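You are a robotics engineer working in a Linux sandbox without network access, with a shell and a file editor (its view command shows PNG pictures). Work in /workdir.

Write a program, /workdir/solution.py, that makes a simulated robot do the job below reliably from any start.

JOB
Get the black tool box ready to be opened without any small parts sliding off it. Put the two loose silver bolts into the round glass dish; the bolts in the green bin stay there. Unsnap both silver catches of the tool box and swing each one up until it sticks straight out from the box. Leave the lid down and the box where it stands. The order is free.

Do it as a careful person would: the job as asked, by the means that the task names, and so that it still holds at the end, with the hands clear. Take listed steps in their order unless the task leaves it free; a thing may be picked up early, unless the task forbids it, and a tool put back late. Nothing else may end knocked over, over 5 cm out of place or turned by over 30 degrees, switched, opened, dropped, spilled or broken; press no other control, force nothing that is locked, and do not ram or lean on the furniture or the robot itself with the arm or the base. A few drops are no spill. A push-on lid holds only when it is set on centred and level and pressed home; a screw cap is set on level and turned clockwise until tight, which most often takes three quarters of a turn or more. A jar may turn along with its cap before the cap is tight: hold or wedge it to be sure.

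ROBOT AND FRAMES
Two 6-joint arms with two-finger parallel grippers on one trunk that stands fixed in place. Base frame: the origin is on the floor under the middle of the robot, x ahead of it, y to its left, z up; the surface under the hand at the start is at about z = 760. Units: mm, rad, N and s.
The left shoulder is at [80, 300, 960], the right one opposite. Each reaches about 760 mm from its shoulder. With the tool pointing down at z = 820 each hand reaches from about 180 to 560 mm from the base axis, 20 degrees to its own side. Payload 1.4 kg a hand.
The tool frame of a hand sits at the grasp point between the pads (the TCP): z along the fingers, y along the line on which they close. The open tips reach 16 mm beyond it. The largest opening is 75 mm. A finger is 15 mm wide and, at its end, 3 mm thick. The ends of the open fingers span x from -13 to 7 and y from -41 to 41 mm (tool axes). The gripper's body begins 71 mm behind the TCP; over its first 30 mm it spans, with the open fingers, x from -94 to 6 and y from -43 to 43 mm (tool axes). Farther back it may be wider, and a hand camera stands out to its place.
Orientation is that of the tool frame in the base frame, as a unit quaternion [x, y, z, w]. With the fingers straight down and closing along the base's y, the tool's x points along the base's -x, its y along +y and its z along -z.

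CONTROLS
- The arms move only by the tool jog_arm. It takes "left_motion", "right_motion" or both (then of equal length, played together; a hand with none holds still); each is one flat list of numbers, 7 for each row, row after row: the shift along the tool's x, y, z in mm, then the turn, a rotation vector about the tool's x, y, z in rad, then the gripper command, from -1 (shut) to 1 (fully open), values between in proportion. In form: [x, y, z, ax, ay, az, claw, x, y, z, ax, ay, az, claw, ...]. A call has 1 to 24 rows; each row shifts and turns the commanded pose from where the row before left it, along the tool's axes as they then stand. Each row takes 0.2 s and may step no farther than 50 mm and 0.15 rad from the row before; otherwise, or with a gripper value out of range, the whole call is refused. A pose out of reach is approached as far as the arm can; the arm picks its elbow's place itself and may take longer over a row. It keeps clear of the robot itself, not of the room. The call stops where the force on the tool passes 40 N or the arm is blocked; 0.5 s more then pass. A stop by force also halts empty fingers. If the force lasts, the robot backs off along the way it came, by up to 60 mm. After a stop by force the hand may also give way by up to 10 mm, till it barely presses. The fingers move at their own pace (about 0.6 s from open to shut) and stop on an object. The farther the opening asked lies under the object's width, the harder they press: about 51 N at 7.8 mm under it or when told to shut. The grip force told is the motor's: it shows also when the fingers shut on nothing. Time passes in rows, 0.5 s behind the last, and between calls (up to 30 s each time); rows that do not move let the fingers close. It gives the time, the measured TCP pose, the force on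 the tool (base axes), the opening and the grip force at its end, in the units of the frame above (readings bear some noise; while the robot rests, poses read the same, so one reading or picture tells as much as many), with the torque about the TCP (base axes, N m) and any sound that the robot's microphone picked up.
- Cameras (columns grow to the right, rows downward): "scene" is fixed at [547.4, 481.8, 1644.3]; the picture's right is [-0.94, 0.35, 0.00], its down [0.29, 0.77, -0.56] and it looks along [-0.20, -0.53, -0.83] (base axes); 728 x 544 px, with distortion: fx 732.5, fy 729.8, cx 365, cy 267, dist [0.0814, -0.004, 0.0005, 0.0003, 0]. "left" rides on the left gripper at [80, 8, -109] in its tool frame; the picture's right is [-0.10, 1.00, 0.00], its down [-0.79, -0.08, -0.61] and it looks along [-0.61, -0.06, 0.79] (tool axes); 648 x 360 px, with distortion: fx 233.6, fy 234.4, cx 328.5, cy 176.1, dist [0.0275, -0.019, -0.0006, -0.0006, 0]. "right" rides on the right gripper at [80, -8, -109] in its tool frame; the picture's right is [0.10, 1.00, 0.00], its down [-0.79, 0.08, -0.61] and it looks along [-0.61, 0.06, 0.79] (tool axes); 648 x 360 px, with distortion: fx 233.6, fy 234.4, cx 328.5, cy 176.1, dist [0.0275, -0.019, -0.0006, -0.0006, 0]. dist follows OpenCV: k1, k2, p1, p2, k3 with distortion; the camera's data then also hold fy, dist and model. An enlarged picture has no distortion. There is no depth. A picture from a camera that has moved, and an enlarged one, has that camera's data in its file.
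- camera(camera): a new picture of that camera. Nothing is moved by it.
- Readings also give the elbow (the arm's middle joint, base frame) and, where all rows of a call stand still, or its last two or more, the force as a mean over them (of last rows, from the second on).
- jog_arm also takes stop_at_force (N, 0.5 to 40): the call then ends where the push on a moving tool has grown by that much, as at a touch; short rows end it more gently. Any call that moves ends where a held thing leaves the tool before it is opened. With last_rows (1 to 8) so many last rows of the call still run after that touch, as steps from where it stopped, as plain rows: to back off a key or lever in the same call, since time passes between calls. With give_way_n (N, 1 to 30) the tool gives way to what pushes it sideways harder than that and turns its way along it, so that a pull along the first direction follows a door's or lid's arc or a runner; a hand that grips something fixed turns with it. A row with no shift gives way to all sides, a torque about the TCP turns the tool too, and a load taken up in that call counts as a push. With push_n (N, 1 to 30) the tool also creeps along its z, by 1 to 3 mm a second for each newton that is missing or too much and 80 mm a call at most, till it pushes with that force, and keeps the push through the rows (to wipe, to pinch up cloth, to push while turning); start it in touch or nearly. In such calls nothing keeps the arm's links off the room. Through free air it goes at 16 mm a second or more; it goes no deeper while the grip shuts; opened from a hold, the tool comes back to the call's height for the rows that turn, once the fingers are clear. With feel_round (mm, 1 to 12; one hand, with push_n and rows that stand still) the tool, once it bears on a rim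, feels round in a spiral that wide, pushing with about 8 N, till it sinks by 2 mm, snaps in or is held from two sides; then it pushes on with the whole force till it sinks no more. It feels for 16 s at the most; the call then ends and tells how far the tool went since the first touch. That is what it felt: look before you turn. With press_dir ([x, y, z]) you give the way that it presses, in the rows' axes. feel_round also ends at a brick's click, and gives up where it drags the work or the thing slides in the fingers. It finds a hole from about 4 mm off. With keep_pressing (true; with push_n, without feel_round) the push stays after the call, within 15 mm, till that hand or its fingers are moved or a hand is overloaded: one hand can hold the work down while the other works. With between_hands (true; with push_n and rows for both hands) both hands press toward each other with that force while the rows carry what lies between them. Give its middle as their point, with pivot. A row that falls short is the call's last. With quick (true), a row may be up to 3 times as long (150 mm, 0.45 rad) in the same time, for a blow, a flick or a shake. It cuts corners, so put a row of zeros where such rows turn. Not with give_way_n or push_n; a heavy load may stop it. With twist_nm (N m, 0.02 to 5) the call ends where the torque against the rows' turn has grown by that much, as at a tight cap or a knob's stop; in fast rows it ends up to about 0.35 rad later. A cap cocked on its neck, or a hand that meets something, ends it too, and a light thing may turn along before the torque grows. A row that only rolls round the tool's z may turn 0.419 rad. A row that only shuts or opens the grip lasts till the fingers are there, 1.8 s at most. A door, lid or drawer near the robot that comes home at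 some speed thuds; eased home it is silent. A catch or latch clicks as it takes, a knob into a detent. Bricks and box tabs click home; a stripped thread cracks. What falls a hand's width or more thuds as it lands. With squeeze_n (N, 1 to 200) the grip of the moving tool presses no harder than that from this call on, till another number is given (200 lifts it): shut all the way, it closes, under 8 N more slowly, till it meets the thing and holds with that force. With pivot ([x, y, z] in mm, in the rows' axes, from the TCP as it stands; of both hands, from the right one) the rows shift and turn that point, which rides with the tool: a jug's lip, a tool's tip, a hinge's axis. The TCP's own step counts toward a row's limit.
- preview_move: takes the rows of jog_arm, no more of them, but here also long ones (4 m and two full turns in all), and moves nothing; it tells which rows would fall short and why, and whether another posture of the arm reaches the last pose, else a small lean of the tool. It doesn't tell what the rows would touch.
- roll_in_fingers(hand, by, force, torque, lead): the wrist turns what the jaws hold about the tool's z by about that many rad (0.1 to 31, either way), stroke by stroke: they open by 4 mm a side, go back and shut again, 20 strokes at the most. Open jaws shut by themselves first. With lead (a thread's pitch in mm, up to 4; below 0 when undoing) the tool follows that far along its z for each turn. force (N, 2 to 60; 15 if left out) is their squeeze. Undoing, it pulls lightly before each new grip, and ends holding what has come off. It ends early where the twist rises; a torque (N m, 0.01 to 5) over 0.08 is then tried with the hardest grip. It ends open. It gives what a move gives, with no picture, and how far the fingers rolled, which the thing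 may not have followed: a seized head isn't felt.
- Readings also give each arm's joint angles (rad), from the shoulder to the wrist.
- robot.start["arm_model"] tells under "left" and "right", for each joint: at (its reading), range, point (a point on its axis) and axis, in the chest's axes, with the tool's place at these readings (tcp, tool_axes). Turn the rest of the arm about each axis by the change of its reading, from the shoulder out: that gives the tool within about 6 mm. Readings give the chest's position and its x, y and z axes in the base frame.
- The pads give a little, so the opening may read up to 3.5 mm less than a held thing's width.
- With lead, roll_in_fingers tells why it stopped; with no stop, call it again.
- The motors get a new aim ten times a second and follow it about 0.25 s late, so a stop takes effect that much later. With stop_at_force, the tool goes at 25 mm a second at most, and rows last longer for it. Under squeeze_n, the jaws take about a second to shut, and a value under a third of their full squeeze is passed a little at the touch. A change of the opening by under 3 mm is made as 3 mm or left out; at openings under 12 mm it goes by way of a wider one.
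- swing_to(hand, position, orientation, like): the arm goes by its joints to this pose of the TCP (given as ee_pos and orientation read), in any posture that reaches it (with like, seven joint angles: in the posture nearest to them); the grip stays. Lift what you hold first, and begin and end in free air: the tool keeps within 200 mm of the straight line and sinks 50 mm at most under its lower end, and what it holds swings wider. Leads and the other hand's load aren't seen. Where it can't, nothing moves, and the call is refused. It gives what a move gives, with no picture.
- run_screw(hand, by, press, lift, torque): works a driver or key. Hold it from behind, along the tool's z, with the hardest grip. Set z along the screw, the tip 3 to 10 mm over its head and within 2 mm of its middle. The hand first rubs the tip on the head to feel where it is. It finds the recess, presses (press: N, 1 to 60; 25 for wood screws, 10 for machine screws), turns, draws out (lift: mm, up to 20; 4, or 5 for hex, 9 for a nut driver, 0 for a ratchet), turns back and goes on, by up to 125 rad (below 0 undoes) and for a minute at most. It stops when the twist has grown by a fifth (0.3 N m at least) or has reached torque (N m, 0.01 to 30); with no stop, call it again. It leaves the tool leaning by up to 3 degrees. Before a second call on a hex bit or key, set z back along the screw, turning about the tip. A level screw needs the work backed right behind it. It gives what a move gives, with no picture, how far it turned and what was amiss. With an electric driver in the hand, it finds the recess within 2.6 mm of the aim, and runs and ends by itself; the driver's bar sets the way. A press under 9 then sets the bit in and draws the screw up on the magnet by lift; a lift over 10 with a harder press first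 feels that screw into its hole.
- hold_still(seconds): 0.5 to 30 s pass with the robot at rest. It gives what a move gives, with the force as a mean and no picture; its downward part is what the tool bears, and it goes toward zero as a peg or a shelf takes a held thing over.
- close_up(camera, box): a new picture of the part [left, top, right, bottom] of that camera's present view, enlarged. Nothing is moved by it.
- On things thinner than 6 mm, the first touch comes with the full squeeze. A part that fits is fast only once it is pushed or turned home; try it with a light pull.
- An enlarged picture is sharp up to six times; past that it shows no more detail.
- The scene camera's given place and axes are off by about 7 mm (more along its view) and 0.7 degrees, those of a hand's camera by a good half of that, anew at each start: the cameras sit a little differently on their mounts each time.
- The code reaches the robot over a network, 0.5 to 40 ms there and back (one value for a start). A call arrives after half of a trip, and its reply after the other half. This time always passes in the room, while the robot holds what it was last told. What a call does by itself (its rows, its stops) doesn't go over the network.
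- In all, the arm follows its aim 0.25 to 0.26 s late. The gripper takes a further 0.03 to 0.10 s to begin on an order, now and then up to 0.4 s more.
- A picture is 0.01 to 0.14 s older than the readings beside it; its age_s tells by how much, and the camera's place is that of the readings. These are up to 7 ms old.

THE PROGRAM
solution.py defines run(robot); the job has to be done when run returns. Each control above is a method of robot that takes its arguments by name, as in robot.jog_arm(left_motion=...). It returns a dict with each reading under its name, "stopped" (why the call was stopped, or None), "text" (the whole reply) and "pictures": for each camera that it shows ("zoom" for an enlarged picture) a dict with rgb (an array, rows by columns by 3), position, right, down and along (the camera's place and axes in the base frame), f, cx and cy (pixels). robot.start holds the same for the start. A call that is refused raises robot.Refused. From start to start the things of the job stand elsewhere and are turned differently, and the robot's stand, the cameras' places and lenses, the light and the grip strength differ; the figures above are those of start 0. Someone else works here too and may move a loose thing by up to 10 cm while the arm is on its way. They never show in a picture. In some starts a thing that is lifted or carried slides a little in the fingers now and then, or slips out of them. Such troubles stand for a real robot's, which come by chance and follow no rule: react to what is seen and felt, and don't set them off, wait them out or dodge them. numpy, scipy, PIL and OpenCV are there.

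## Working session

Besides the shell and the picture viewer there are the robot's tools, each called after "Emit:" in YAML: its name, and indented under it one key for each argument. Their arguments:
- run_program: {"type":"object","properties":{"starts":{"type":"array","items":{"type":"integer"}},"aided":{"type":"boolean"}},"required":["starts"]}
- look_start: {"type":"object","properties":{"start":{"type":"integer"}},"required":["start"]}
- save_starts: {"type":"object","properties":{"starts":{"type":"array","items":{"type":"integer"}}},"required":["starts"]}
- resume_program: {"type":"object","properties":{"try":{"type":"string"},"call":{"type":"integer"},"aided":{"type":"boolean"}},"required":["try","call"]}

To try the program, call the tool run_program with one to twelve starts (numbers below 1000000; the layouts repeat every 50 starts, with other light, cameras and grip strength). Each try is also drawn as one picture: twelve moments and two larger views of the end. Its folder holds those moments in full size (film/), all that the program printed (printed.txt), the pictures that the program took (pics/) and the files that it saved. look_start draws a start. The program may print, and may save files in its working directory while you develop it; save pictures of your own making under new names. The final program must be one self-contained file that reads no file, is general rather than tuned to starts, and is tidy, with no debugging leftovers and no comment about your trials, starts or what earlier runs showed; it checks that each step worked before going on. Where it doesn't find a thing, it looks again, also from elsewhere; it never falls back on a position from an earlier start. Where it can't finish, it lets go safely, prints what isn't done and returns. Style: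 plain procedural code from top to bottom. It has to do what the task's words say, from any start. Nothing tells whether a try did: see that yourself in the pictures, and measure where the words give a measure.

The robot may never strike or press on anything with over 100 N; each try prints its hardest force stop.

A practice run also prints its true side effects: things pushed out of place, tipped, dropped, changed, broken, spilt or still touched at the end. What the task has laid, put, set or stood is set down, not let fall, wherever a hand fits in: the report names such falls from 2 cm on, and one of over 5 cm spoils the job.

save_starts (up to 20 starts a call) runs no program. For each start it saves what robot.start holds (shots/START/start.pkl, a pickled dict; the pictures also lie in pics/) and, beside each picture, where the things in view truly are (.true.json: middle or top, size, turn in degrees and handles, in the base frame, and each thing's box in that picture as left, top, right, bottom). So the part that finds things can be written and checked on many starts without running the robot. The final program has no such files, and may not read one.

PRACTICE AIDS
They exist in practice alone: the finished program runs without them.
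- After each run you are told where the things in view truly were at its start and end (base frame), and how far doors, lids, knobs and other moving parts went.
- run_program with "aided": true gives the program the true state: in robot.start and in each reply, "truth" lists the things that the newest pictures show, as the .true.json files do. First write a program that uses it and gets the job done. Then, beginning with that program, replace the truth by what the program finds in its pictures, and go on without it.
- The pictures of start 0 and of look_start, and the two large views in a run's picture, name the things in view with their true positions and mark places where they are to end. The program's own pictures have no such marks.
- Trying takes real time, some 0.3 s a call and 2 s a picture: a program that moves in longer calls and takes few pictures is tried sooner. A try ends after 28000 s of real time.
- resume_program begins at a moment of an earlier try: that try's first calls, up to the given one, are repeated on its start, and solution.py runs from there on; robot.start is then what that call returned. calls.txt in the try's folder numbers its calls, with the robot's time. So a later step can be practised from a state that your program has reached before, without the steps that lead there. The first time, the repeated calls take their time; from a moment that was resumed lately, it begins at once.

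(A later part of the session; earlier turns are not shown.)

```bash
cd /workdir; cat dev/mot.py dev/see.py
```

```text
# ---------------------------------------------------------------- room for the hand
def finger_points():
    """Points over the surface of the +y finger, with the pad's face at y = 0."""
    rows = []
    for z in (15.5, 10, 3, -5, -13, -22, -32, -44, -57, -71, -90):
        far = np.interp(z, (-62, -30, 15.5), (-92, -40, -6))
        thick = np.interp(z, (-71, -15, 15.5), (28, 6.5, 3))
        rows += [(x, y, z) for x in np.linspace(far, 7, int((7 - far) / 11) + 2) for y in (0, thick)]
    return np.array(rows)


FINGER = finger_points()


def hand_spheres(arm, opening):
    """Centres (tool frame) and radii of spheres that cover the fingers, the wrist, the camera and the load."""
    finger = FINGER + np.multiply.outer(opening, [[0, 0.5, 0]])
    body = [(x, y, -86, 15) for x in (-79, -56, -32, -9) for y in (-28, 0, 28)]
    body += [(x, y, z, 0) for x in (-94, 6) for y in (-43, -21, 0, 21, 43) for z in (-71, -101)]
    body += [(-44, 0, z, 34) for z in (-115, -145)] + [(-44, 0, -175, 45), (-44, 0, -225, 50)]
    body += [(x, arm["lens"][1], -112, 9) for x in (10, 25, 40, 55)] + [(*arm["lens"], 16)]
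    body = np.array(body + arm["load"], float)
    centres = [finger, finger * [1, -1, 1], np.broadcast_to(body[:, :3], np.shape(opening) + (len(body), 3))]
    return np.concatenate(centres, axis=-2), np.r_[np.zeros(2 * len(FINGER)), body[:, 3]]


def cuboid_distance(points, cuboid):
    d = np.maximum(cuboid[0] - points, points - cuboid[1])
    return np.linalg.norm(np.maximum(d, 0), axis=-1) + np.minimum(d.max(-1), 0)


def bolt_axis(bolt):
    return np.array([np.cos(bolt["yaw"]), np.sin(bolt["yaw"]), 0.0])


def bolt_distance(points, bolt):
    """Distance to a bolt, whose axis points from its head to its tail."""
    d = points - bolt["pos"]
    along = d @ bolt_axis(bolt)
    across = np.sqrt(np.maximum((d * d).sum(-1) - along ** 2, 0))
    shank = np.hypot(np.maximum(np.abs(along) - BOLT_LENGTH / 2, 0), across) - SHANK_RADIUS
    head = np.hypot(np.maximum(np.abs(along + 25.5) - 3.5, 0), np.maximum(across - HEAD_RADIUS, 0))
    return np.minimum(shank, head)


def dish_distance(points, centre):
    ring = np.abs(np.linalg.norm(points[..., :2] - centre[:2], axis=-1) - DISH_RADIUS + 1.5) - 1.5
    return np.hypot(np.maximum(ring, 0), np.maximum(points[..., 2] - DISH_HEIGHT, 0))


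def catch_cuboid(job, side):
    plate = catch_point(side, job["catches"][side], np.vstack([CATCH_PLATE, CATCH_PLATE + [10, 0, 0]]))
    return np.array([plate.min(0), plate.max(0)])


def place_points(pos, axes, points):
    return pos[..., None, :] + points @ np.swapaxes(axes, -1, -2)


def things_distance(job, points, skip=()):
    """Distance to the handle, the catches, the dish and the bolts, less the bolts or the "bar" named in skip."""
    gaps = [cuboid_distance(points, part) for part in (HANDLE_POSTS if "bar" in skip else [HANDLE_BLOCK])]
    gaps += [cuboid_distance(points, catch_cuboid(job, side)) for side in HANDS]
    gaps += [bolt_distance(points, bolt) for bolt in job["bolts"] + job["laid"] if not any(bolt is s for s in skip)]
    if job["dish"] is not None:
        gaps.append(dish_distance(points, job["dish"]))
    return np.min(gaps, axis=0)


def clearance(job, arm, pos, axes, opening, skip=(), tips_down=False):
    """The gap between the hand, with what it holds, and everything known, for poses in the box's frame."""
    centres, radii = hand_spheres(arm, opening)
    points = place_points(pos, axes, centres)
    ground = np.minimum(cuboid_distance(points, BOX), points[..., 2])
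    if tips_down:
        ground = np.where(centres[..., 2] > -35, np.inf, ground)
    return (np.minimum(ground, things_distance(job, points, skip)) - radii).min(-1)


# ---------------------------------------------------------------- moving
class Stuck(Exception):
    """A step cannot be done."""


def joints(job, arm):
    """The joint readings, with the left arm's mirrored ones counted like the right arm's."""
    q = np.array(job["reading"][arm["name"] + "_joint angles"])[JOINTS]
    return q if arm["name"] == "right" else q * [-1, 1, 1, 1, -1, -1] + [0, 0, 0, 0, np.pi, 0]


def opening_of(job, arm):
    return job["reading"][arm["name"] + "_opening"]


def pose_at(arm, q):
    """The true pose of the tool in the box's frame at these joint readings."""
    return into_box(arm["x"], *forward(arm, q + arm["x"][JOINT_PART]))


def hand_pose(job, arm):
    return pose_at(arm, joints(job, arm))


def solve(arm, pos, axes, spare=3.0):
    """Joint readings that bring the tool to poses in the box's frame, and which of them can be reached."""
    yaw = turn(2, arm["x"][3])
    true, stretch = inverse(arm, pos @ yaw.T + arm["x"][:3], yaw @ axes)
    q = true - arm["x"][JOINT_PART]
    low, high = arm["limits"][:, 0] + 0.03, arm["limits"][:, 1] - 0.03
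    return q, (stretch > spare) & np.all((np.minimum(q, true) > low) & (np.maximum(q, true) < high), axis=-1)


def blend(arm, waypoints, mm, rad):
    """Joint readings along straight joint moves through the waypoints, the first one left out."""
    steps = []
    for a, b in zip(waypoints[:-1], waypoints[1:]):
        pos, axes = forward(arm, np.linspace(a, b, 9))
        spin = np.linalg.norm(to_rotvec(np.swapaxes(axes[:-1], 1, 2) @ axes[1:]), axis=1)
        count = 1 + int(8 * max(np.linalg.norm(np.diff(pos, axis=0), axis=1).max() / mm, spin.max() / rad))
        steps.append(np.linspace(a, b, count + 1)[1:])
    return np.vstack(steps)


def play(job, arm, path, openings=None):
    """Jog through a path of joint readings; False if a call was stopped or fell short."""
    name = arm["name"]
    pos, axes = forward(arm, np.vstack([arm["aim"], path]))
    back = np.swapaxes(axes[:-1], -1, -2)
    openings = np.broadcast_to(arm["opening"] if openings is None else openings, len(path))
    rows = np.column_stack([(back @ np.diff(pos, axis=0)[..., None])[..., 0], to_rotvec(back @ axes[1:]),
                            np.clip(openings / 37.5 - 1, -1, 1)])
    arm["opening"] = openings[-1]
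    for first in range(0, len(rows), 24):
        try:
            reading = job["robot"].jog_arm(**{name + "_motion": rows[first:first + 24].ravel().tolist()})
        except job["robot"].Refused as refusal:
            reading = dict(job["reading"], stopped=str(refusal))
        job["reading"] = reading
        if reading["stopped"] or any("out of reach" in key for key in reading):
            arm.update(aim=joints(job, arm), lead=np.zeros(6))
            return False
    arm["aim"] = path[-1]
    return True


def set_opening(job, arm, opening):
    play(job, arm, arm["aim"][None], opening)


def trim(job, arm, pos, axes, height_weight=1.0):
    """In free air, lead the command by what the tool still lacks of a place, mostly with the light wrist joints."""
    weights, ease = np.array([1, 1, height_weight]), np.array([0.002, 0.0015, 0.003, 0.01, 0.01, 0])
    first = arm["aim"]
    for _ in range(5):
        here = pose_at(arm, joints(job, arm) + np.vstack([np.zeros(6), np.diag(ease)]))[0] * weights
        error, slopes = pos * weights - here[0], here[1:] - here[0]
        if np.linalg.norm(error) < 1.2:
            break
        step = ease * (slopes @ np.linalg.solve(slopes.T @ slopes + 0.3 * np.eye(3), error))
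        if not play(job, arm, np.clip(arm["aim"] + step, first - 0.04, first + 0.04)[None]):
            return
    arm["lead"] = arm["aim"] - solve(arm, pos, axes)[0]


def glide(job, arm, pos, axes, mm=15.0, openings=None):
    """Go along a straight line to a pose, with the opening changing evenly between two values if given."""
    pos0, axes0 = pose_at(arm, arm["aim"] - arm["lead"])
    spin = to_rotvec(axes0.T @ axes)
    count = 1 + int(max(np.linalg.norm(pos - pos0) / mm, np.linalg.norm(spin) * max(200 / mm, 10),
                        0 if openings is None else np.ptp(openings) / 4))
    t = np.arange(1, count + 1)[:, None] / count
    path, reached = solve(arm, pos0 + (pos - pos0) * t, axes0 @ from_rotvec(spin * t), spare=0.3)
    if openings is not None:
        openings = np.interp(t[:, 0], (0, 1), openings)
    return reached.all() and play(job, arm, path + arm["lead"], openings)


def travel(job, arm, pos, axes, opening=None):
    """Move to a pose by the shortest way found that keeps clear of things; False if it does not get there."""
    goal, reached = solve(arm, pos, axes, spare=1.0)
    if not reached:
        return False
    rng = np.random.default_rng(1)
    start, width = joints(job, arm), max(opening_of(job, arm), opening or 0)
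    start_gap, goal_gap = clearance(job, arm, *pose_at(arm, np.array([start, goal])), width)
    routes = [[start, goal]]
    for k in range(600):
        shares = [rng.uniform(0.1, 0.9)] if k < 250 else [rng.uniform(0, 0.3), rng.uniform(0.7, 1)]
        pos, axes = pose_at(arm, start + np.outer(shares, goal - start))
        away = rng.uniform([-150, -120, -20], [10, 60, 150], (len(shares), 3)) * rng.uniform(0.2, 1.3)
        via, reached = solve(arm, pos + away, axes @ from_rotvec(rng.normal(0, 0.15, (len(shares), 3))))
        if reached.all():
            routes.append([start, *via, goal])
    routes.sort(key=lambda route: np.linalg.norm(np.diff(route, axis=0) * [4, 4, 3, 2, 1.5, 0.5], axis=1).sum())
    for margin, slack in ((22.0, 1.5), (10.0, 1.5), (4.0, 5.0)):
        for route in routes:
            pos, axes = pose_at(arm, blend(arm, route, 15, 0.08))
            needed = np.minimum(start_gap + 0.15 * np.linalg.norm(pos - pose_at(arm, start)[0], axis=1),
                                goal_gap + 0.15 * np.linalg.norm(pos - pos[-1], axis=1))
            if np.all(clearance(job, arm, pos, axes, width) > np.minimum(margin, needed - slack)):
                arm["lead"] = np.zeros(6)
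                return play(job, arm, blend(arm, [arm["aim"]] + route[1:], 40, 0.135), opening)
    return False


# ---------------------------------------------------------------- looking
def start_job(robot):
    """Find the box in the scene picture and each hand camera's place from the fingers that it sees."""
    start = robot.start
    job = {"robot": robot, "reading": start, "bolts": [], "laid": [], "dish": None, "misses": [], "doubts": [],
           "let go": np.zeros(3), "catches": {side: 0.0 for side in HANDS}}
    job["scene"] = {"x": np.r_[620, 0, TABLE_Z, np.zeros(13)],
                    "cov": np.diag(np.r_[80, 130, 2, 0.15, [1e-4] * 6, 5, 5, 8, [0.009] * 3] ** 2)}
    view = make_view(start["pictures"]["scene"])
    found = register(view, job["scene"], box_edges(camera_pose(view, job["scene"]["x"])[0], HANDS))
    job["scene_view"] = dict(view, pose=camera_pose(view, job["scene"]["x"]))
    box_spread = [12, 12, 2, 0.012] if found else [80, 130, 2, 0.15]
    for name in HANDS:
        model = start["arm_model"][name]
        arm = {"name": name, "opening": 75.0, "lead": np.zeros(6), "load": [], "calibrated": False, "limits": np.array(model["range"])[JOINTS],
               "root": np.add(start["chest position"], np.multiply(model["point"][0], [1, 1, 0])),
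               "x": np.r_[job["scene"]["x"][BOX_PART], np.zeros(12)],
               "cov": np.diag(np.r_[box_spread, [0.015] * 3, [0.05] * 3, 3.5, 3.5, 5.5, [0.005] * 3] ** 2)}
        arm["aim"] = joints(job, arm)
        view = make_view(start["pictures"][name])
        view.update(arm=arm, q=arm["aim"])
        register(view, arm, finger_edges(opening_of(job, arm)), in_tool=True)
        arm["lens"] = camera_pose(view, np.zeros(16), in_tool=True)[0]
        job[name] = arm
    return job


def hand_view(job, arm, picture):
    """A hand camera's picture, with the gripper marked as blocking the view."""
    view = make_view(picture)
    view.update(arm=arm, q=joints(job, arm))
    pose, half = camera_pose(view, arm["x"], in_tool=True), opening_of(job, arm) / 2
    for side in (-1, 1):
        for part in ([(9, 0, 16), (9, 3, 16), (-9, 0, 16), (9, 21, -50), (9, 0, -50), (-60, 0, -50)],
                     [(9, 21, -50), (9, 0, -50), (-60, 0, -50), (9, 34, -71), (9, 0, -90), (-94, 0, -62)]):
            hide(view, (np.array(part) + [0, half, 0]) * [1, side, 1], pose, 3)
    hide(view, corners(np.array([[-94, -70, -95], [12, 70, -68]])), pose, 3)
    return view



def look(job, arm):
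    """A new picture from a hand's camera; the box's edges in it refine where the hand is."""
    job["reading"] = job["robot"].hold_still(seconds=0.5)
    view = hand_view(job, arm, job["robot"].camera(camera=arm["name"])["pictures"][arm["name"]])
    arm["cov"] = arm["cov"] + np.diag(np.r_[0.6, 0.6, 0, 0.001, [0.0025] * 6, np.zeros(6)] ** 2)
    view["placed"] = register(view, arm, box_edges(camera_pose(view, arm["x"])[0], shut_catches(job)))
    view["pose"] = camera_pose(view, arm["x"])
    return view


def enlarge(job, camera, view, points):
    """An enlarged picture of the part of a view that shows these points."""
    pixels, size = project(view, points), np.array(view["clear"].shape[::-1])
    low = np.clip(pixels.min(0) - 12, 0, size - 60)
    high = np.clip(pixels.max(0) + 12, low + 60, size)
    return job["robot"].close_up(camera=camera, box=[int(v) for v in (*low, *high)])["pictures"]["zoom"]


def look_closer(job, arm, view, centre, size):
    zoom = hand_view(job, arm, enlarge(job, arm["name"], view, corners(centre + np.array([[-size, -size, 0], [size, size, 25]]))))
    return dict(zoom, pose=camera_pose(zoom, arm["x"]))


def look_at_lid(job):
    """The lid in an enlarged picture of the scene camera; None if the box is not recognised in it."""
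    scene = job["scene"]
    view = make_view(enlarge(job, "scene", job["scene_view"], corners(BOX)[1::2]))
    scene["cov"] = scene["cov"] + np.diag(np.r_[3, 3, 0, 0.01, np.zeros(12)] ** 2)
    placed = register(view, scene, box_edges(camera_pose(view, scene["x"])[0], shut_catches(job)))
    return dict(view, pose=camera_pose(view, scene["x"])) if placed else None


def shut_catches(job):
    return [side for side in HANDS if job["catches"][side] < 4]
```

```bash
cd /workdir; cat dev/find.py dev/dbg.py dev/spy.py
```

```text
# ---------------------------------------------------------------- finding bolts and the dish
def floor_plan(area, height, step):
    """A grid of points (rows along y, columns along x) over area = (x0, y0, x1, y1)."""
    x, y = np.meshgrid(np.arange(area[0], area[2] + 1.0, step), np.arange(area[1], area[3] + 1.0, step))
    return np.stack([x, y, np.full_like(x, height)], axis=-1)


def surface_hits(view, height):
    """For each pixel, the point where its sight line meets the level surface at height."""
    rows, columns = view["clear"].shape
    flat = (np.dstack(np.meshgrid(np.arange(columns), np.arange(rows))) - view["centre"]) / view["focal"]
    r2 = (flat ** 2).sum(2, keepdims=True)
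    flat = flat / (1 + r2 * (view["dist"][0] + view["dist"][1] * r2))
    eye, rays = view["pose"][0], np.dstack([flat, np.ones((rows, columns))]) @ view["pose"][1].T
    return eye + rays * np.abs(eye[2] - height) / np.maximum(-rays[..., 2:], 1e-3)


def surface_masks(view, height):
    """The pixels that show the lid or the table, and those where nothing of the box or the hand is in front."""
    eye, hits = view["pose"][0], surface_hits(view, height)
    clear = view["clear"] > 0
    for part in HANDLE + [[-1.5], [1.5]] if height == LID_Z else [BOX + [[-14, -4, -4], [4, 4, 4]]]:
        clear &= ~passes_through(eye, hits, part)
    limits = BOX[1, :2] - 3 if height == LID_Z else 900
    return clear & np.all(np.abs(hits[..., :2]) < limits, axis=-1), np.float32(clear)


def pixels_of(view, points):
    """Pixels for an array of points with three axes."""
    return project(view, points.reshape(-1, 3)).reshape(*points.shape[:2], 2)


def scale_at(view, point):
    """Pixels for each mm at a point."""
    return view["focal"][0] / np.linalg.norm(point - view["pose"][0])


def disc(radius):
    return cv2.getStructuringElement(cv2.MORPH_ELLIPSE, (2 * max(1, int(round(radius))) + 1,) * 2)


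def masked_blur(values, mask, sigma):
    weight = mask.astype(np.float32)
    return cv2.GaussianBlur(values * weight, (0, 0), sigma) / np.maximum(cv2.GaussianBlur(weight, (0, 0), sigma), 1e-3)


def metal_evidence(view, mask, scale):
    """From -1 to 1, how much a pixel looks like a bolt: streaked or bright, where lid and shadows are smooth."""
    grey = cv2.GaussianBlur(view["image"].mean(2), (0, 0), 0.6)
    kernel = disc(2 * scale)
    streaks = cv2.morphologyEx(grey, cv2.MORPH_CLOSE, kernel) - cv2.morphologyEx(grey, cv2.MORPH_OPEN, kernel)
    level = max(6.0, 3 * np.median(streaks[mask]))
    filled = np.where(mask, grey, masked_blur(grey, mask, 12 * scale))
    ground = cv2.medianBlur(np.uint8(np.clip(filled, 0, 255)), 2 * min(int(22 * scale), 100) + 1)
    streaked = np.where(mask, np.clip(1.5 * np.log(streaks / level + 1e-3), -1, 1), -1).astype(np.float32)
    bright, shaded = np.clip((grey - ground) / 30 - 0.3, 0, 0.7), np.clip((ground - grey) / 40 - 0.3, 0, 1)
    evidence = cv2.morphologyEx(streaked, cv2.MORPH_CLOSE, disc(3 * scale)) + bright - shaded
    return (np.clip(evidence, -1, 1) * mask).astype(np.float32)


def bolt_turn(yaw):
    """The axes of a lying bolt, which rests on its head and on the end of its shank."""
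    return turn(2, yaw) @ turn(1, 0.07)


def bolt_model(eye):
    """For an eye in the bolt's frame: its visible edges, and weighted points on and around its shank."""
    side = unit(np.cross([1, 0, 0], eye))
    rows = [edge_points(np.array([-22, 0, 0]) + r * side, np.array([30, 0, 0]) + r * side, 14) for r in (-5, 5)]
    angles = np.arange(7) * np.pi / 3
    hexagon = HEAD_RADIUS * np.column_stack([0 * angles, np.cos(angles), np.sin(angles)])
    facing_eye = [(a + b) @ (eye - (a + b) / 2) > 0 for a, b in zip(hexagon[:-1], hexagon[1:])]
    for k in range(6):
        if facing_eye[k] or facing_eye[k - 1]:
            rows.append(edge_points(hexagon[k] + [-29, 0, 0], hexagon[k] + [-22, 0, 0], 2))
        for x, end_seen in ((-29, eye[0] < -29), (-22, eye[0] > -22)):
            if facing_eye[k] or end_seen:
                rows.append(edge_points(hexagon[k] + [x, 0, 0], hexagon[k + 1] + [x, 0, 0], 2))
        if facing_eye[k] or eye[0] > 29:
            rows.append(edge_points(0.55 * hexagon[k] + [29, 0, 0], 0.55 * hexagon[k + 1] + [29, 0, 0], 1))
    edges = np.vstack(rows)
    spots = [(x, r, 1.0) for x in range(-20, 29, 4) for r in (-2.5, 0, 2.5)]
    spots += [(x, r, -0.5) for x in range(-8, 29, 4) for r in (-9, 9)] + [(38, r, -1.0) for r in (-3, 0, 3)]
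    spots += [(x, r, 1.0) for x in (-27, -23) for r in (-8, -5, 5, 8)] + [(-40, r, -1.0) for r in (-6, -3, 0, 3, 6)]
    spots = np.array([(x, *(r * side[1:]), weight) for x, r, weight in spots])
    edges = edges[~passes_through(eye, edges[:, :3], np.array([[-28.5, -7, -7], [-22.5, 7, 7]]))]
    return edges, spots


def prepare_outlines(view, scale):
    """Bring out the sharp edges of a view, and not the soft ones of shadows, given its pixels for each mm."""
    view["reach"] = max(1.0, 0.6 * scale)
    fine, coarse = (cv2.GaussianBlur(view["image"], (0, 0), width * view["reach"]) for width in (0.6, 2.5))
    view["sharp"] = fine - 0.7 * coarse


def edge_fit(view, clear, pos, axes, edges, level):
    """From 0 to 1, how much contrast lies across a model's edges at each of many poses."""
    pixels = pixels_of(view, place_points(pos, axes, edges[:, :3]))
    along = view["reach"] * unit(pixels_of(view, place_points(pos, axes, edges[:, :3] + edges[:, 3:])) - pixels)
    across = along @ [[0, 1], [-1, 0]]
    step, drift = (np.linalg.norm(sample(view["sharp"], pixels + d) - sample(view["sharp"], pixels - d), axis=-1)
                   for d in (across, along))
    contrast = np.maximum(step - drift, 0)
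    seen = sample(clear, pixels) > 0.99
    return np.where(seen, contrast ** 2 / (contrast ** 2 + level ** 2), 0.3).mean(1)


def fit_bolt(view, clear, evidence, spot, yaw):
    """The bolt that best fits the picture near a spot, with its head at either end."""
    fits = []
    for heading in (yaw, yaw + np.pi):
        edges, spots = bolt_model((view["pose"][0] - spot) @ bolt_turn(heading))

        def pose_of(trials):
            return spot + trials[..., :2] @ turn(2, heading).T[:2], bolt_turn(heading + trials[..., 2])

        def cost_of(trials):
            pos, axes = pose_of(trials)
            pixels = pixels_of(view, place_points(pos, axes, spots[:, :3]))
            cover = sample(evidence, pixels) @ spots[:, 3] / np.abs(spots[:, 3]).sum()
            return -edge_fit(view, clear, pos, axes, edges, 7) - 0.4 * cover

        best, cost = best_choice(cost_of, (-20, -6, -0.25), (20, 6, 0.25), 8000)
        fits.append({"pos": pose_of(best)[0], "yaw": heading + best[2], "score": -cost})
    return max(fits, key=lambda bolt: bolt["score"])


def refit_bolt(view, bolt):
    """The small shift across the line of sight that lays a known bolt on the picture, and how well it fits."""
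    eye, clear = view["pose"][0], surface_masks(view, bolt["floor"])[1]
    prepare_outlines(view, scale_at(view, bolt["pos"]))
    edges = bolt_model((eye - bolt["pos"]) @ bolt_turn(bolt["yaw"]))[0]
    left = unit(np.cross(UP, bolt["pos"] - eye))
    across = np.array([left, np.cross(unit(bolt["pos"] - eye), left)])

    def cost_of(trials):
        fit = edge_fit(view, clear, bolt["pos"] + trials[:, :2] @ across, bolt_turn(bolt["yaw"] + trials[:, 2]), edges, 7)
        return 0.002 * (trials[:, :2] ** 2).sum(1) - fit

    best, cost = best_choice(cost_of, (-8, -7, -0.12), (8, 7, 0.12), 6000)
    return best[:2] @ across, -cost


def match_bolts(view, clear, evidence, area, height, limit):
    """Up to limit bolts in an area, the likeliest first."""
    grid = floor_plan(area, height + BOLT_AXIS_Z, 1.0)
    plan = sample(evidence, pixels_of(view, grid))
    yaws, strokes, found = np.radians(np.arange(0, 180, 7.5)), [], []
    offsets = floor_plan((-27, -27, 27, 27), 0, 1.0)
    for yaw in yaws:
        stroke = np.all(np.abs(offsets @ turn(2, yaw))[..., :2] <= [26, 3.5], axis=-1)
        strokes.append(np.float32(stroke / stroke.sum()))
    while len(found) < limit:
        scores = np.array([cv2.filter2D(plan, -1, stroke, borderType=cv2.BORDER_CONSTANT) for stroke in strokes])
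        k, row, column = np.unravel_index(scores.argmax(), scores.shape)
        if scores.max() < 0.05:
            break
        bolt = fit_bolt(view, clear, evidence, grid[row, column], yaws[k])
        found.append(dict(bolt, floor=height))
        for taken in (bolt, {"pos": grid[row, column], "yaw": yaws[k]}):
            plan = np.where(bolt_distance(grid, taken) < 4, np.minimum(plan, 0), plan)
    found.sort(key=lambda bolt: -bolt["score"])
    return [bolt for k, bolt in enumerate(found) if all(bolt_distance(bolt["pos"], b) > 3 for b in found[:k])]


def colourfulness(view, bolt):
    """How much the colour varies over a bolt's shank, or leans to blue; bare metal is an even grey."""
    side = unit(np.cross(bolt_axis(bolt), view["pose"][0] - bolt["pos"]))
    shank = np.linspace(-20, 27, 12)[:, None, None] * bolt_axis(bolt) + np.linspace(-2.5, 2.5, 5)[:, None] * side
    tones = np.log(sample(cv2.GaussianBlur(view["image"], (0, 0), 1), pixels_of(view, bolt["pos"] + shank)) + 1)
    blue, green = (np.percentile(tones @ mix, (10, 90)) for mix in ([-1, 0, 1], [-0.5, 1, -0.5]))
    return np.ptp(blue) + np.ptp(green) + max(blue[1], 0)


def find_bolts(view, area, height, limit):
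    """The bolts that a view shows in an area of the lid, the table or the dish's floor."""
    surface, clear = surface_masks(view, height)
    if surface.sum() < 500:
        return []
    scale = scale_at(view, np.r_[np.add(area[:2], area[2:]) / 2, height])
    prepare_outlines(view, scale)
    found = match_bolts(view, clear, metal_evidence(view, surface, scale), area, height, limit)
    return [dict(bolt, colour=colourfulness(view, bolt)) for bolt in found]


def dish_outline(view, centres, margin):
    """Pixels around the outline of dishes at these centres, a margin outside of it."""
    angles = np.linspace(0, 2 * np.pi, 40, endpoint=False)
    outward = np.column_stack([np.cos(angles), np.sin(angles), 0 * angles])
    wall_seen = (view["pose"][0] - centres) @ outward.T > DISH_RADIUS
    return pixels_of(view, centres[:, None] + (DISH_RADIUS + margin) * outward + DISH_HEIGHT * ~wall_seen[..., None] * UP)


def find_dish(view, area):
    """The centre of the dish's base and how sure it is: the glass is paler than the wood all around its outline."""
    image = cv2.GaussianBlur(view["image"], (0, 0), 0.7)
    pale, clear = np.minimum(image[..., 2] / (image[..., 0] + 1), 1), surface_masks(view, 0)[1]

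    def fit(centres, margin, full):
        inside, outside = (dish_outline(view, centres, side * margin) for side in (-1, 1))
        seen = np.minimum(sample(clear, inside), sample(clear, outside)) > 0.99
        return (np.clip((sample(pale, inside) - sample(pale, outside)) / full, -1, 1) * seen).mean(1)

    centres = floor_plan(area, 0, 4.0).reshape(-1, 3)
    centre = centres[fit(centres, 6, 0.15).argmax()]
    centre = centre + best_choice(lambda shift: -fit(centre + shift, 1.5, 0.3), (-9, -9, -8), (9, 9, 8), 3000)[0]
    return centre, fit(centre[None], 3, 0.12)[0]


def find_catch_angle(view, side):
    """How many degrees a catch is swung up, and how well its outline fits there."""
    hinge = catch_point(side, 0, np.zeros(3))
    edges = np.vstack(catch_edges(side, 0)) - np.r_[hinge, 0, 0, 0]
    prepare_outlines(view, scale_at(view, hinge))

    def cost_of(trials):
        fit = edge_fit(view, view["clear"], hinge + trials[:, 1:], turn(1, np.radians(trials[:, 0])), edges, 10)
        return 0.003 * (trials[:, 1:] ** 2).sum(1) - fit

    best, cost = best_choice(cost_of, (0, -4, -4, -4), (105, 4, 4, 4), 12000)
    return best[0], -cost
import pickle,sys,json,os,time,glob
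sys.path.insert(0,'/workdir')
np.set_printoptions(precision=2,suppress=True,linewidth=200)
from mont import mont
def disp(view): return np.ascontiguousarray(np.clip(view['image'],0,255).astype(np.uint8)[...,::-1])
def dots(view,X,pose=None,sc=1.5,im=None,col=(0,255,0)):
    if im is None:
        im=disp(view); im[view['clear']==0]//=2
        im=cv2.resize(im,None,fx=sc,fy=sc,interpolation=cv2.INTER_CUBIC)
    for u in project(view,X[:,:3],pose): cv2.circle(im,tuple(int(v) for v in np.round((u+.5)*sc-.5)),1,col,-1)
    return im
def box_truth(T):
    return np.r_[np.array([t for t in T if t['name']=='tool box'][0]['centre'][:2])+[4.5,0],760]
def mkarm(h): return dict(root=np.array([60,-300 if h=='right' else 300,960.]),name=h)
def readq(r,h):
    q=np.array(r[h+'_joint angles'])[JOINTS]
    return q if h=='right' else q*[-1,1,1,1,-1,-1]+[0,0,0,0,np.pi,0]
def true_bolts(T,org):
    return [dict(pos=np.array(t['centre'])-org,yaw=np.radians(t['yaw']),floor=LID_Z if t['centre'][2]>900 else 0.) for t in T if t['name']=='bolt']
def bolt_err(b,TB):
    t=min(TB,key=lambda t:np.linalg.norm(t['pos']-b['pos'])); d=b['pos']-t['pos']; a=bolt_axis(t)
    return '%.2f f%.2f (%.0f,%.0f,%.0f)'%(b['score'],b.get('flip',0),d@a,np.cross(a,d)[2],(np.degrees(b['yaw']-t['yaw'])+180)%360-180)
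def say_pinch(job,arm,b,P):
    axes=P['axes']; slope=np.degrees(np.arcsin(abs(axes[2,1]))); skew=np.degrees(np.arcsin(abs(unit(axes[:,1]*[1,1,0])@bolt_axis(b))))
    p=pinch_pose(b,axes,P['along'],P['aside'],P['opening']); q,ok=solve(arm,p,axes,0)
    room=bolt_distance(place_points(p,axes,hand_spheres(arm,P['opening'])[0]),b).min()
    return '%s c%.1f t%.0f sl%.0f sk%.0f s%.0f a%.0f op%.0f J5 %.0f J6 %.0f gap%.0f/%.0f'%(arm['name'][0],P['cost'],np.degrees(np.arccos(-axes[2,2])),slope,skew,P['along'],P['aside'],P['opening'],np.degrees(q[4])-90,np.degrees(q[5]),clearance(job,arm,p,axes,P['opening'],[b],True),room)
def draw_bolt(view,b,im,sc,col=(0,255,0)):
    E,S=bolt_model((view['pose'][0]-b['pos'])@bolt_turn(b['yaw']))
    return dots(view,b['pos']+E[:,:3]@bolt_turn(b['yaw']).T,sc=sc,im=im,col=col)
def crop_at(view,im,p,sc,r=90):
    u=((project(view,p[None])[0]+.5)*sc).astype(int); im=cv2.copyMakeBorder(im,r,r,r,r,cv2.BORDER_CONSTANT); u=np.clip(u,0,np.array(im.shape[1::-1])-2*r)
    return im[u[1]:u[1]+2*r,u[0]:u[0]+2*r].copy()
LID_AREA=(-115,-215,115,215)
def bolts_on_lid(v,limit=4): return find_bolts(v,LID_AREA,LID_Z,limit)
def replay(path):
    job,D=load(path); org=box_truth(D['start']['truth']); V=[]
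    for l in D['log']:
        job['reading']=l['read']
        if l['cam']=='scene':
            v=make_view(l['pic']); est=job['scene']
        else:
            est=job[l['cam']]; v=hand_view(job,est,l['pic']); est['cov']=est['cov']+np.diag(np.r_[.3,.3,0,0,[.0015]*6,[0]*6]**2)
        v['ok']=register(v,est,box_edges(camera_pose(v,est['x'])[0],HANDS)); v['pose']=camera_pose(v,est['x'])
        v.update(tag=l['tag'],cam=l['cam'],path=path,TB=true_bolts(l['truth'],org),dish=next(((np.array(t['centre'])-org)*[1,1,0] for t in l['truth'] if t['name']=='glass dish'),None))
        V.append(v)
    return V
def logged(path):
    job,D=load(path); org=box_truth(D['start']['truth']) if 'truth' in D['start'] else None; V=[]
    for i,l in enumerate(D['log']):
        job['reading']=l['read']
        if l['cam']=='scene': v=make_view(l['pic'])
        else: job[l['cam']]['x']=l['x']; v=hand_view(job,job[l['cam']],l['pic'])
        v['pose']=camera_pose(v,l['x']); v.update({k:l[k] for k in l if k not in('pic',)}); v.update(i=i,path=path,org=org)
        if l['truth']: v['TB']=true_bolts(l['truth'],org)
        V.append(v)
    return V
def show(v,sc=1.0):
    im=dots(v,box_edges(v['pose'][0],[]),sc=sc)
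    dots(v,np.vstack(sum((cuboid_edges(p,v['pose'][0],8) for p in HANDLE),[])),sc=sc,im=im,col=(255,200,0))
    for b in v.get('found',[]): draw_bolt(v,b,im,sc,(0,0,255) if b['score']<.6 else (255,0,255))
    if 'catch' in v: dots(v,np.vstack(catch_edges(v['side'],v['catch'][0])),sc=sc,im=im,col=(0,0,255))
    if 'dish' in v:
        for u in dish_outline(v,v['dish'][0][None],0)[0]: cv2.circle(im,tuple(int(a) for a in (u+.5)*sc),1,(255,0,0),-1)
    cv2.putText(im,'%s #%d %s'%(v['path'][9:],v['i'],v['tag']),(5,16),0,.5,(0,255,255),1)
    return im
LOG=[]; MOV=[]; NOTES=[]; STACK=[]; JOB={}
def note(*a):
    NOTES.append('%5.1f '%(JOB['job']['reading']['t'] if JOB else 0)+' '.join(str(np.round(x,1)) if isinstance(x,(np.ndarray,float)) else str(x) for x in a))
def wrap(name,after=None):
    f=globals()[name]
    def g(*a,**k):
        STACK.append(name)
        try: r=f(*a,**k)
        finally: STACK.pop()
        if after: after(r,*a,**k)
        return r
    globals()[name]=g
def after_play(r,job,arm,path,*a,**k):
    MOV.append(dict(h=arm['name'],path=path,q=joints(job,arm),ok=r,t=job['reading']['t'],f=job['reading'][arm['name']+'_force'],op=opening_of(job,arm),tag='/'.join(STACK),pose=hand_pose(job,arm)))
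    if not r: note('STOP','/'.join(STACK),job['reading']['stopped'],[k for k in job['reading'] if 'reach' in k],hand_pose(job,arm)[0])
    snd={k:v for k,v in job['reading'].items() if ('sound' in k or 'heard' in k) and v}
    if snd and 'swing_catch' not in STACK: note('SOUND','/'.join(STACK),snd)
def fb(B): return ' '.join('[%.0f %.0f y%.0f c%.2f s%.2f]'%(*b['pos'][:2],np.degrees(b['yaw'])%360,b['colour'],b['score']) for b in B)
def after_look(v,job,arm):
    LOG[-1].update(x=arm['x'].copy(),cov=arm['cov'].copy(),fit=v['fit'],placed=v['placed'],load=list(arm['load']))
    if not v['placed'] and ('calibrate' in STACK or 'hover_over' in STACK or 'work_catch' in STACK or 'measure_catch' in STACK): note('look unplaced',STACK[-1],v['fit'])
def say_move(job,P):
    arm,b,axes=P['arm'],P['bolt'],P['axes']
    if 'drag' not in P: return 'pinch '+say_pinch(job,arm,b,P)
    return 'RAKE %s'%P['kind'][0]+'%s c%.1f t%.0f op%.0f gap%.0f to %s'%(arm['name'][0],P['cost'],np.degrees(np.arccos(-axes[2,2])),P['opening'],clearance(job,arm,P['pos'],axes,P['opening'],[b],True),(b['pos']+P['drag'])[:2].round())
def after_down(r,job,arm,pos,axes):
    m=[m for m in MOV if m['tag'].endswith('set_down')][-3]; note('down',m['pose'][0]-pos,'tilt %.0f'%np.degrees(np.arccos(-axes[2,2])),'op %.1f'%m['op'])
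def after_work(r,job,arm,*a):
    note('work',r,[round(m['op'],1) for m in MOV[-4:]])
wrap('play',after_play); wrap('start_job',lambda job,r:JOB.update(job=job)); wrap('look',after_look)
wrap('look_closer',lambda v,job,arm,*a:LOG[-1].update(x=arm['x'].copy())); wrap('look_at_lid',lambda v,job:(LOG[-1].update(x=job['scene']['x'].copy()),v or note('SCENE unplaced')))
wrap('find_bolts',lambda r,v,area,h,l:(LOG[-1].update(area=area,height=h,found=[dict(b) for b in r]),note('bolts',STACK[-1],'#%d'%(len(LOG)-1),fb(r))))
wrap('refit_bolt',lambda r,v,b:(LOG[-1].update(found=[dict(b,pos=b['pos']+r[0],score=r[1])],prior=dict(b)),note('refit #%d'%(len(LOG)-1),r[0],'%.2f'%r[1])))
wrap('find_dish',lambda r,v,area:(LOG[-1].update(dish=r),note('dish',STACK[-2],'#%d'%(len(LOG)-1),r[0],'%.2f'%r[1])))
wrap('find_catch_angle',lambda r,v,side:(LOG[-1].update(catch=r,side=side),note('catch',side,'#%d'%(len(LOG)-1),'%.1f %.2f'%r)))
wrap('choose_move',lambda P,job:note(say_move(job,P)))
wrap('take_bolt',lambda r,job,P:note('take',r,opening_of(job,P['arm'])))
wrap('hover_over',lambda r,job,P:r or note('hover False'))
wrap('set_down',after_down); wrap('work_catch',after_work)
wrap('travel',lambda r,*a,**k:r or note('travel False','/'.join(STACK)))
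wrap('plan_view',lambda r,*a,**k:r or note('no view','/'.join(STACK)))
for n in('calibrate','spot_dish','locate_dish','check_dish','search_bolt','find_loose_bolts','lay_in_dish','measure_catch','swing_catch','trim','lay_on_lid','go_home','rake_bolt','draw_through_handle','close_in'): wrap(n)
class Spy:
    def __init__(s,r): s.r=r; s.start=r.start; s.Refused=r.Refused
    def __getattr__(s,n):
        f=getattr(s.r,n)
        if n not in('camera','close_up'): return f
        def g(**k):
            r=f(**k); job=JOB['job']; p=dict(r['pictures'][k['camera'] if n=='camera' else 'zoom'])
            LOG.append(dict(cam=k['camera'],tag='/'.join(STACK),pic=p,truth=r.get('truth'),zoom=n!='camera',read={k:v for k,v in job['reading'].items() if k not in('pictures','text','truth')}))
            return r
        return g
_run=run
def run(robot):
    try: _run(Spy(robot))
    finally:
        pickle.dump(dict(start=robot.start,log=LOG,mov=MOV),open('log.pkl','wb')); open('notes.txt','w').write('\n'.join(NOTES)+'\n')
```

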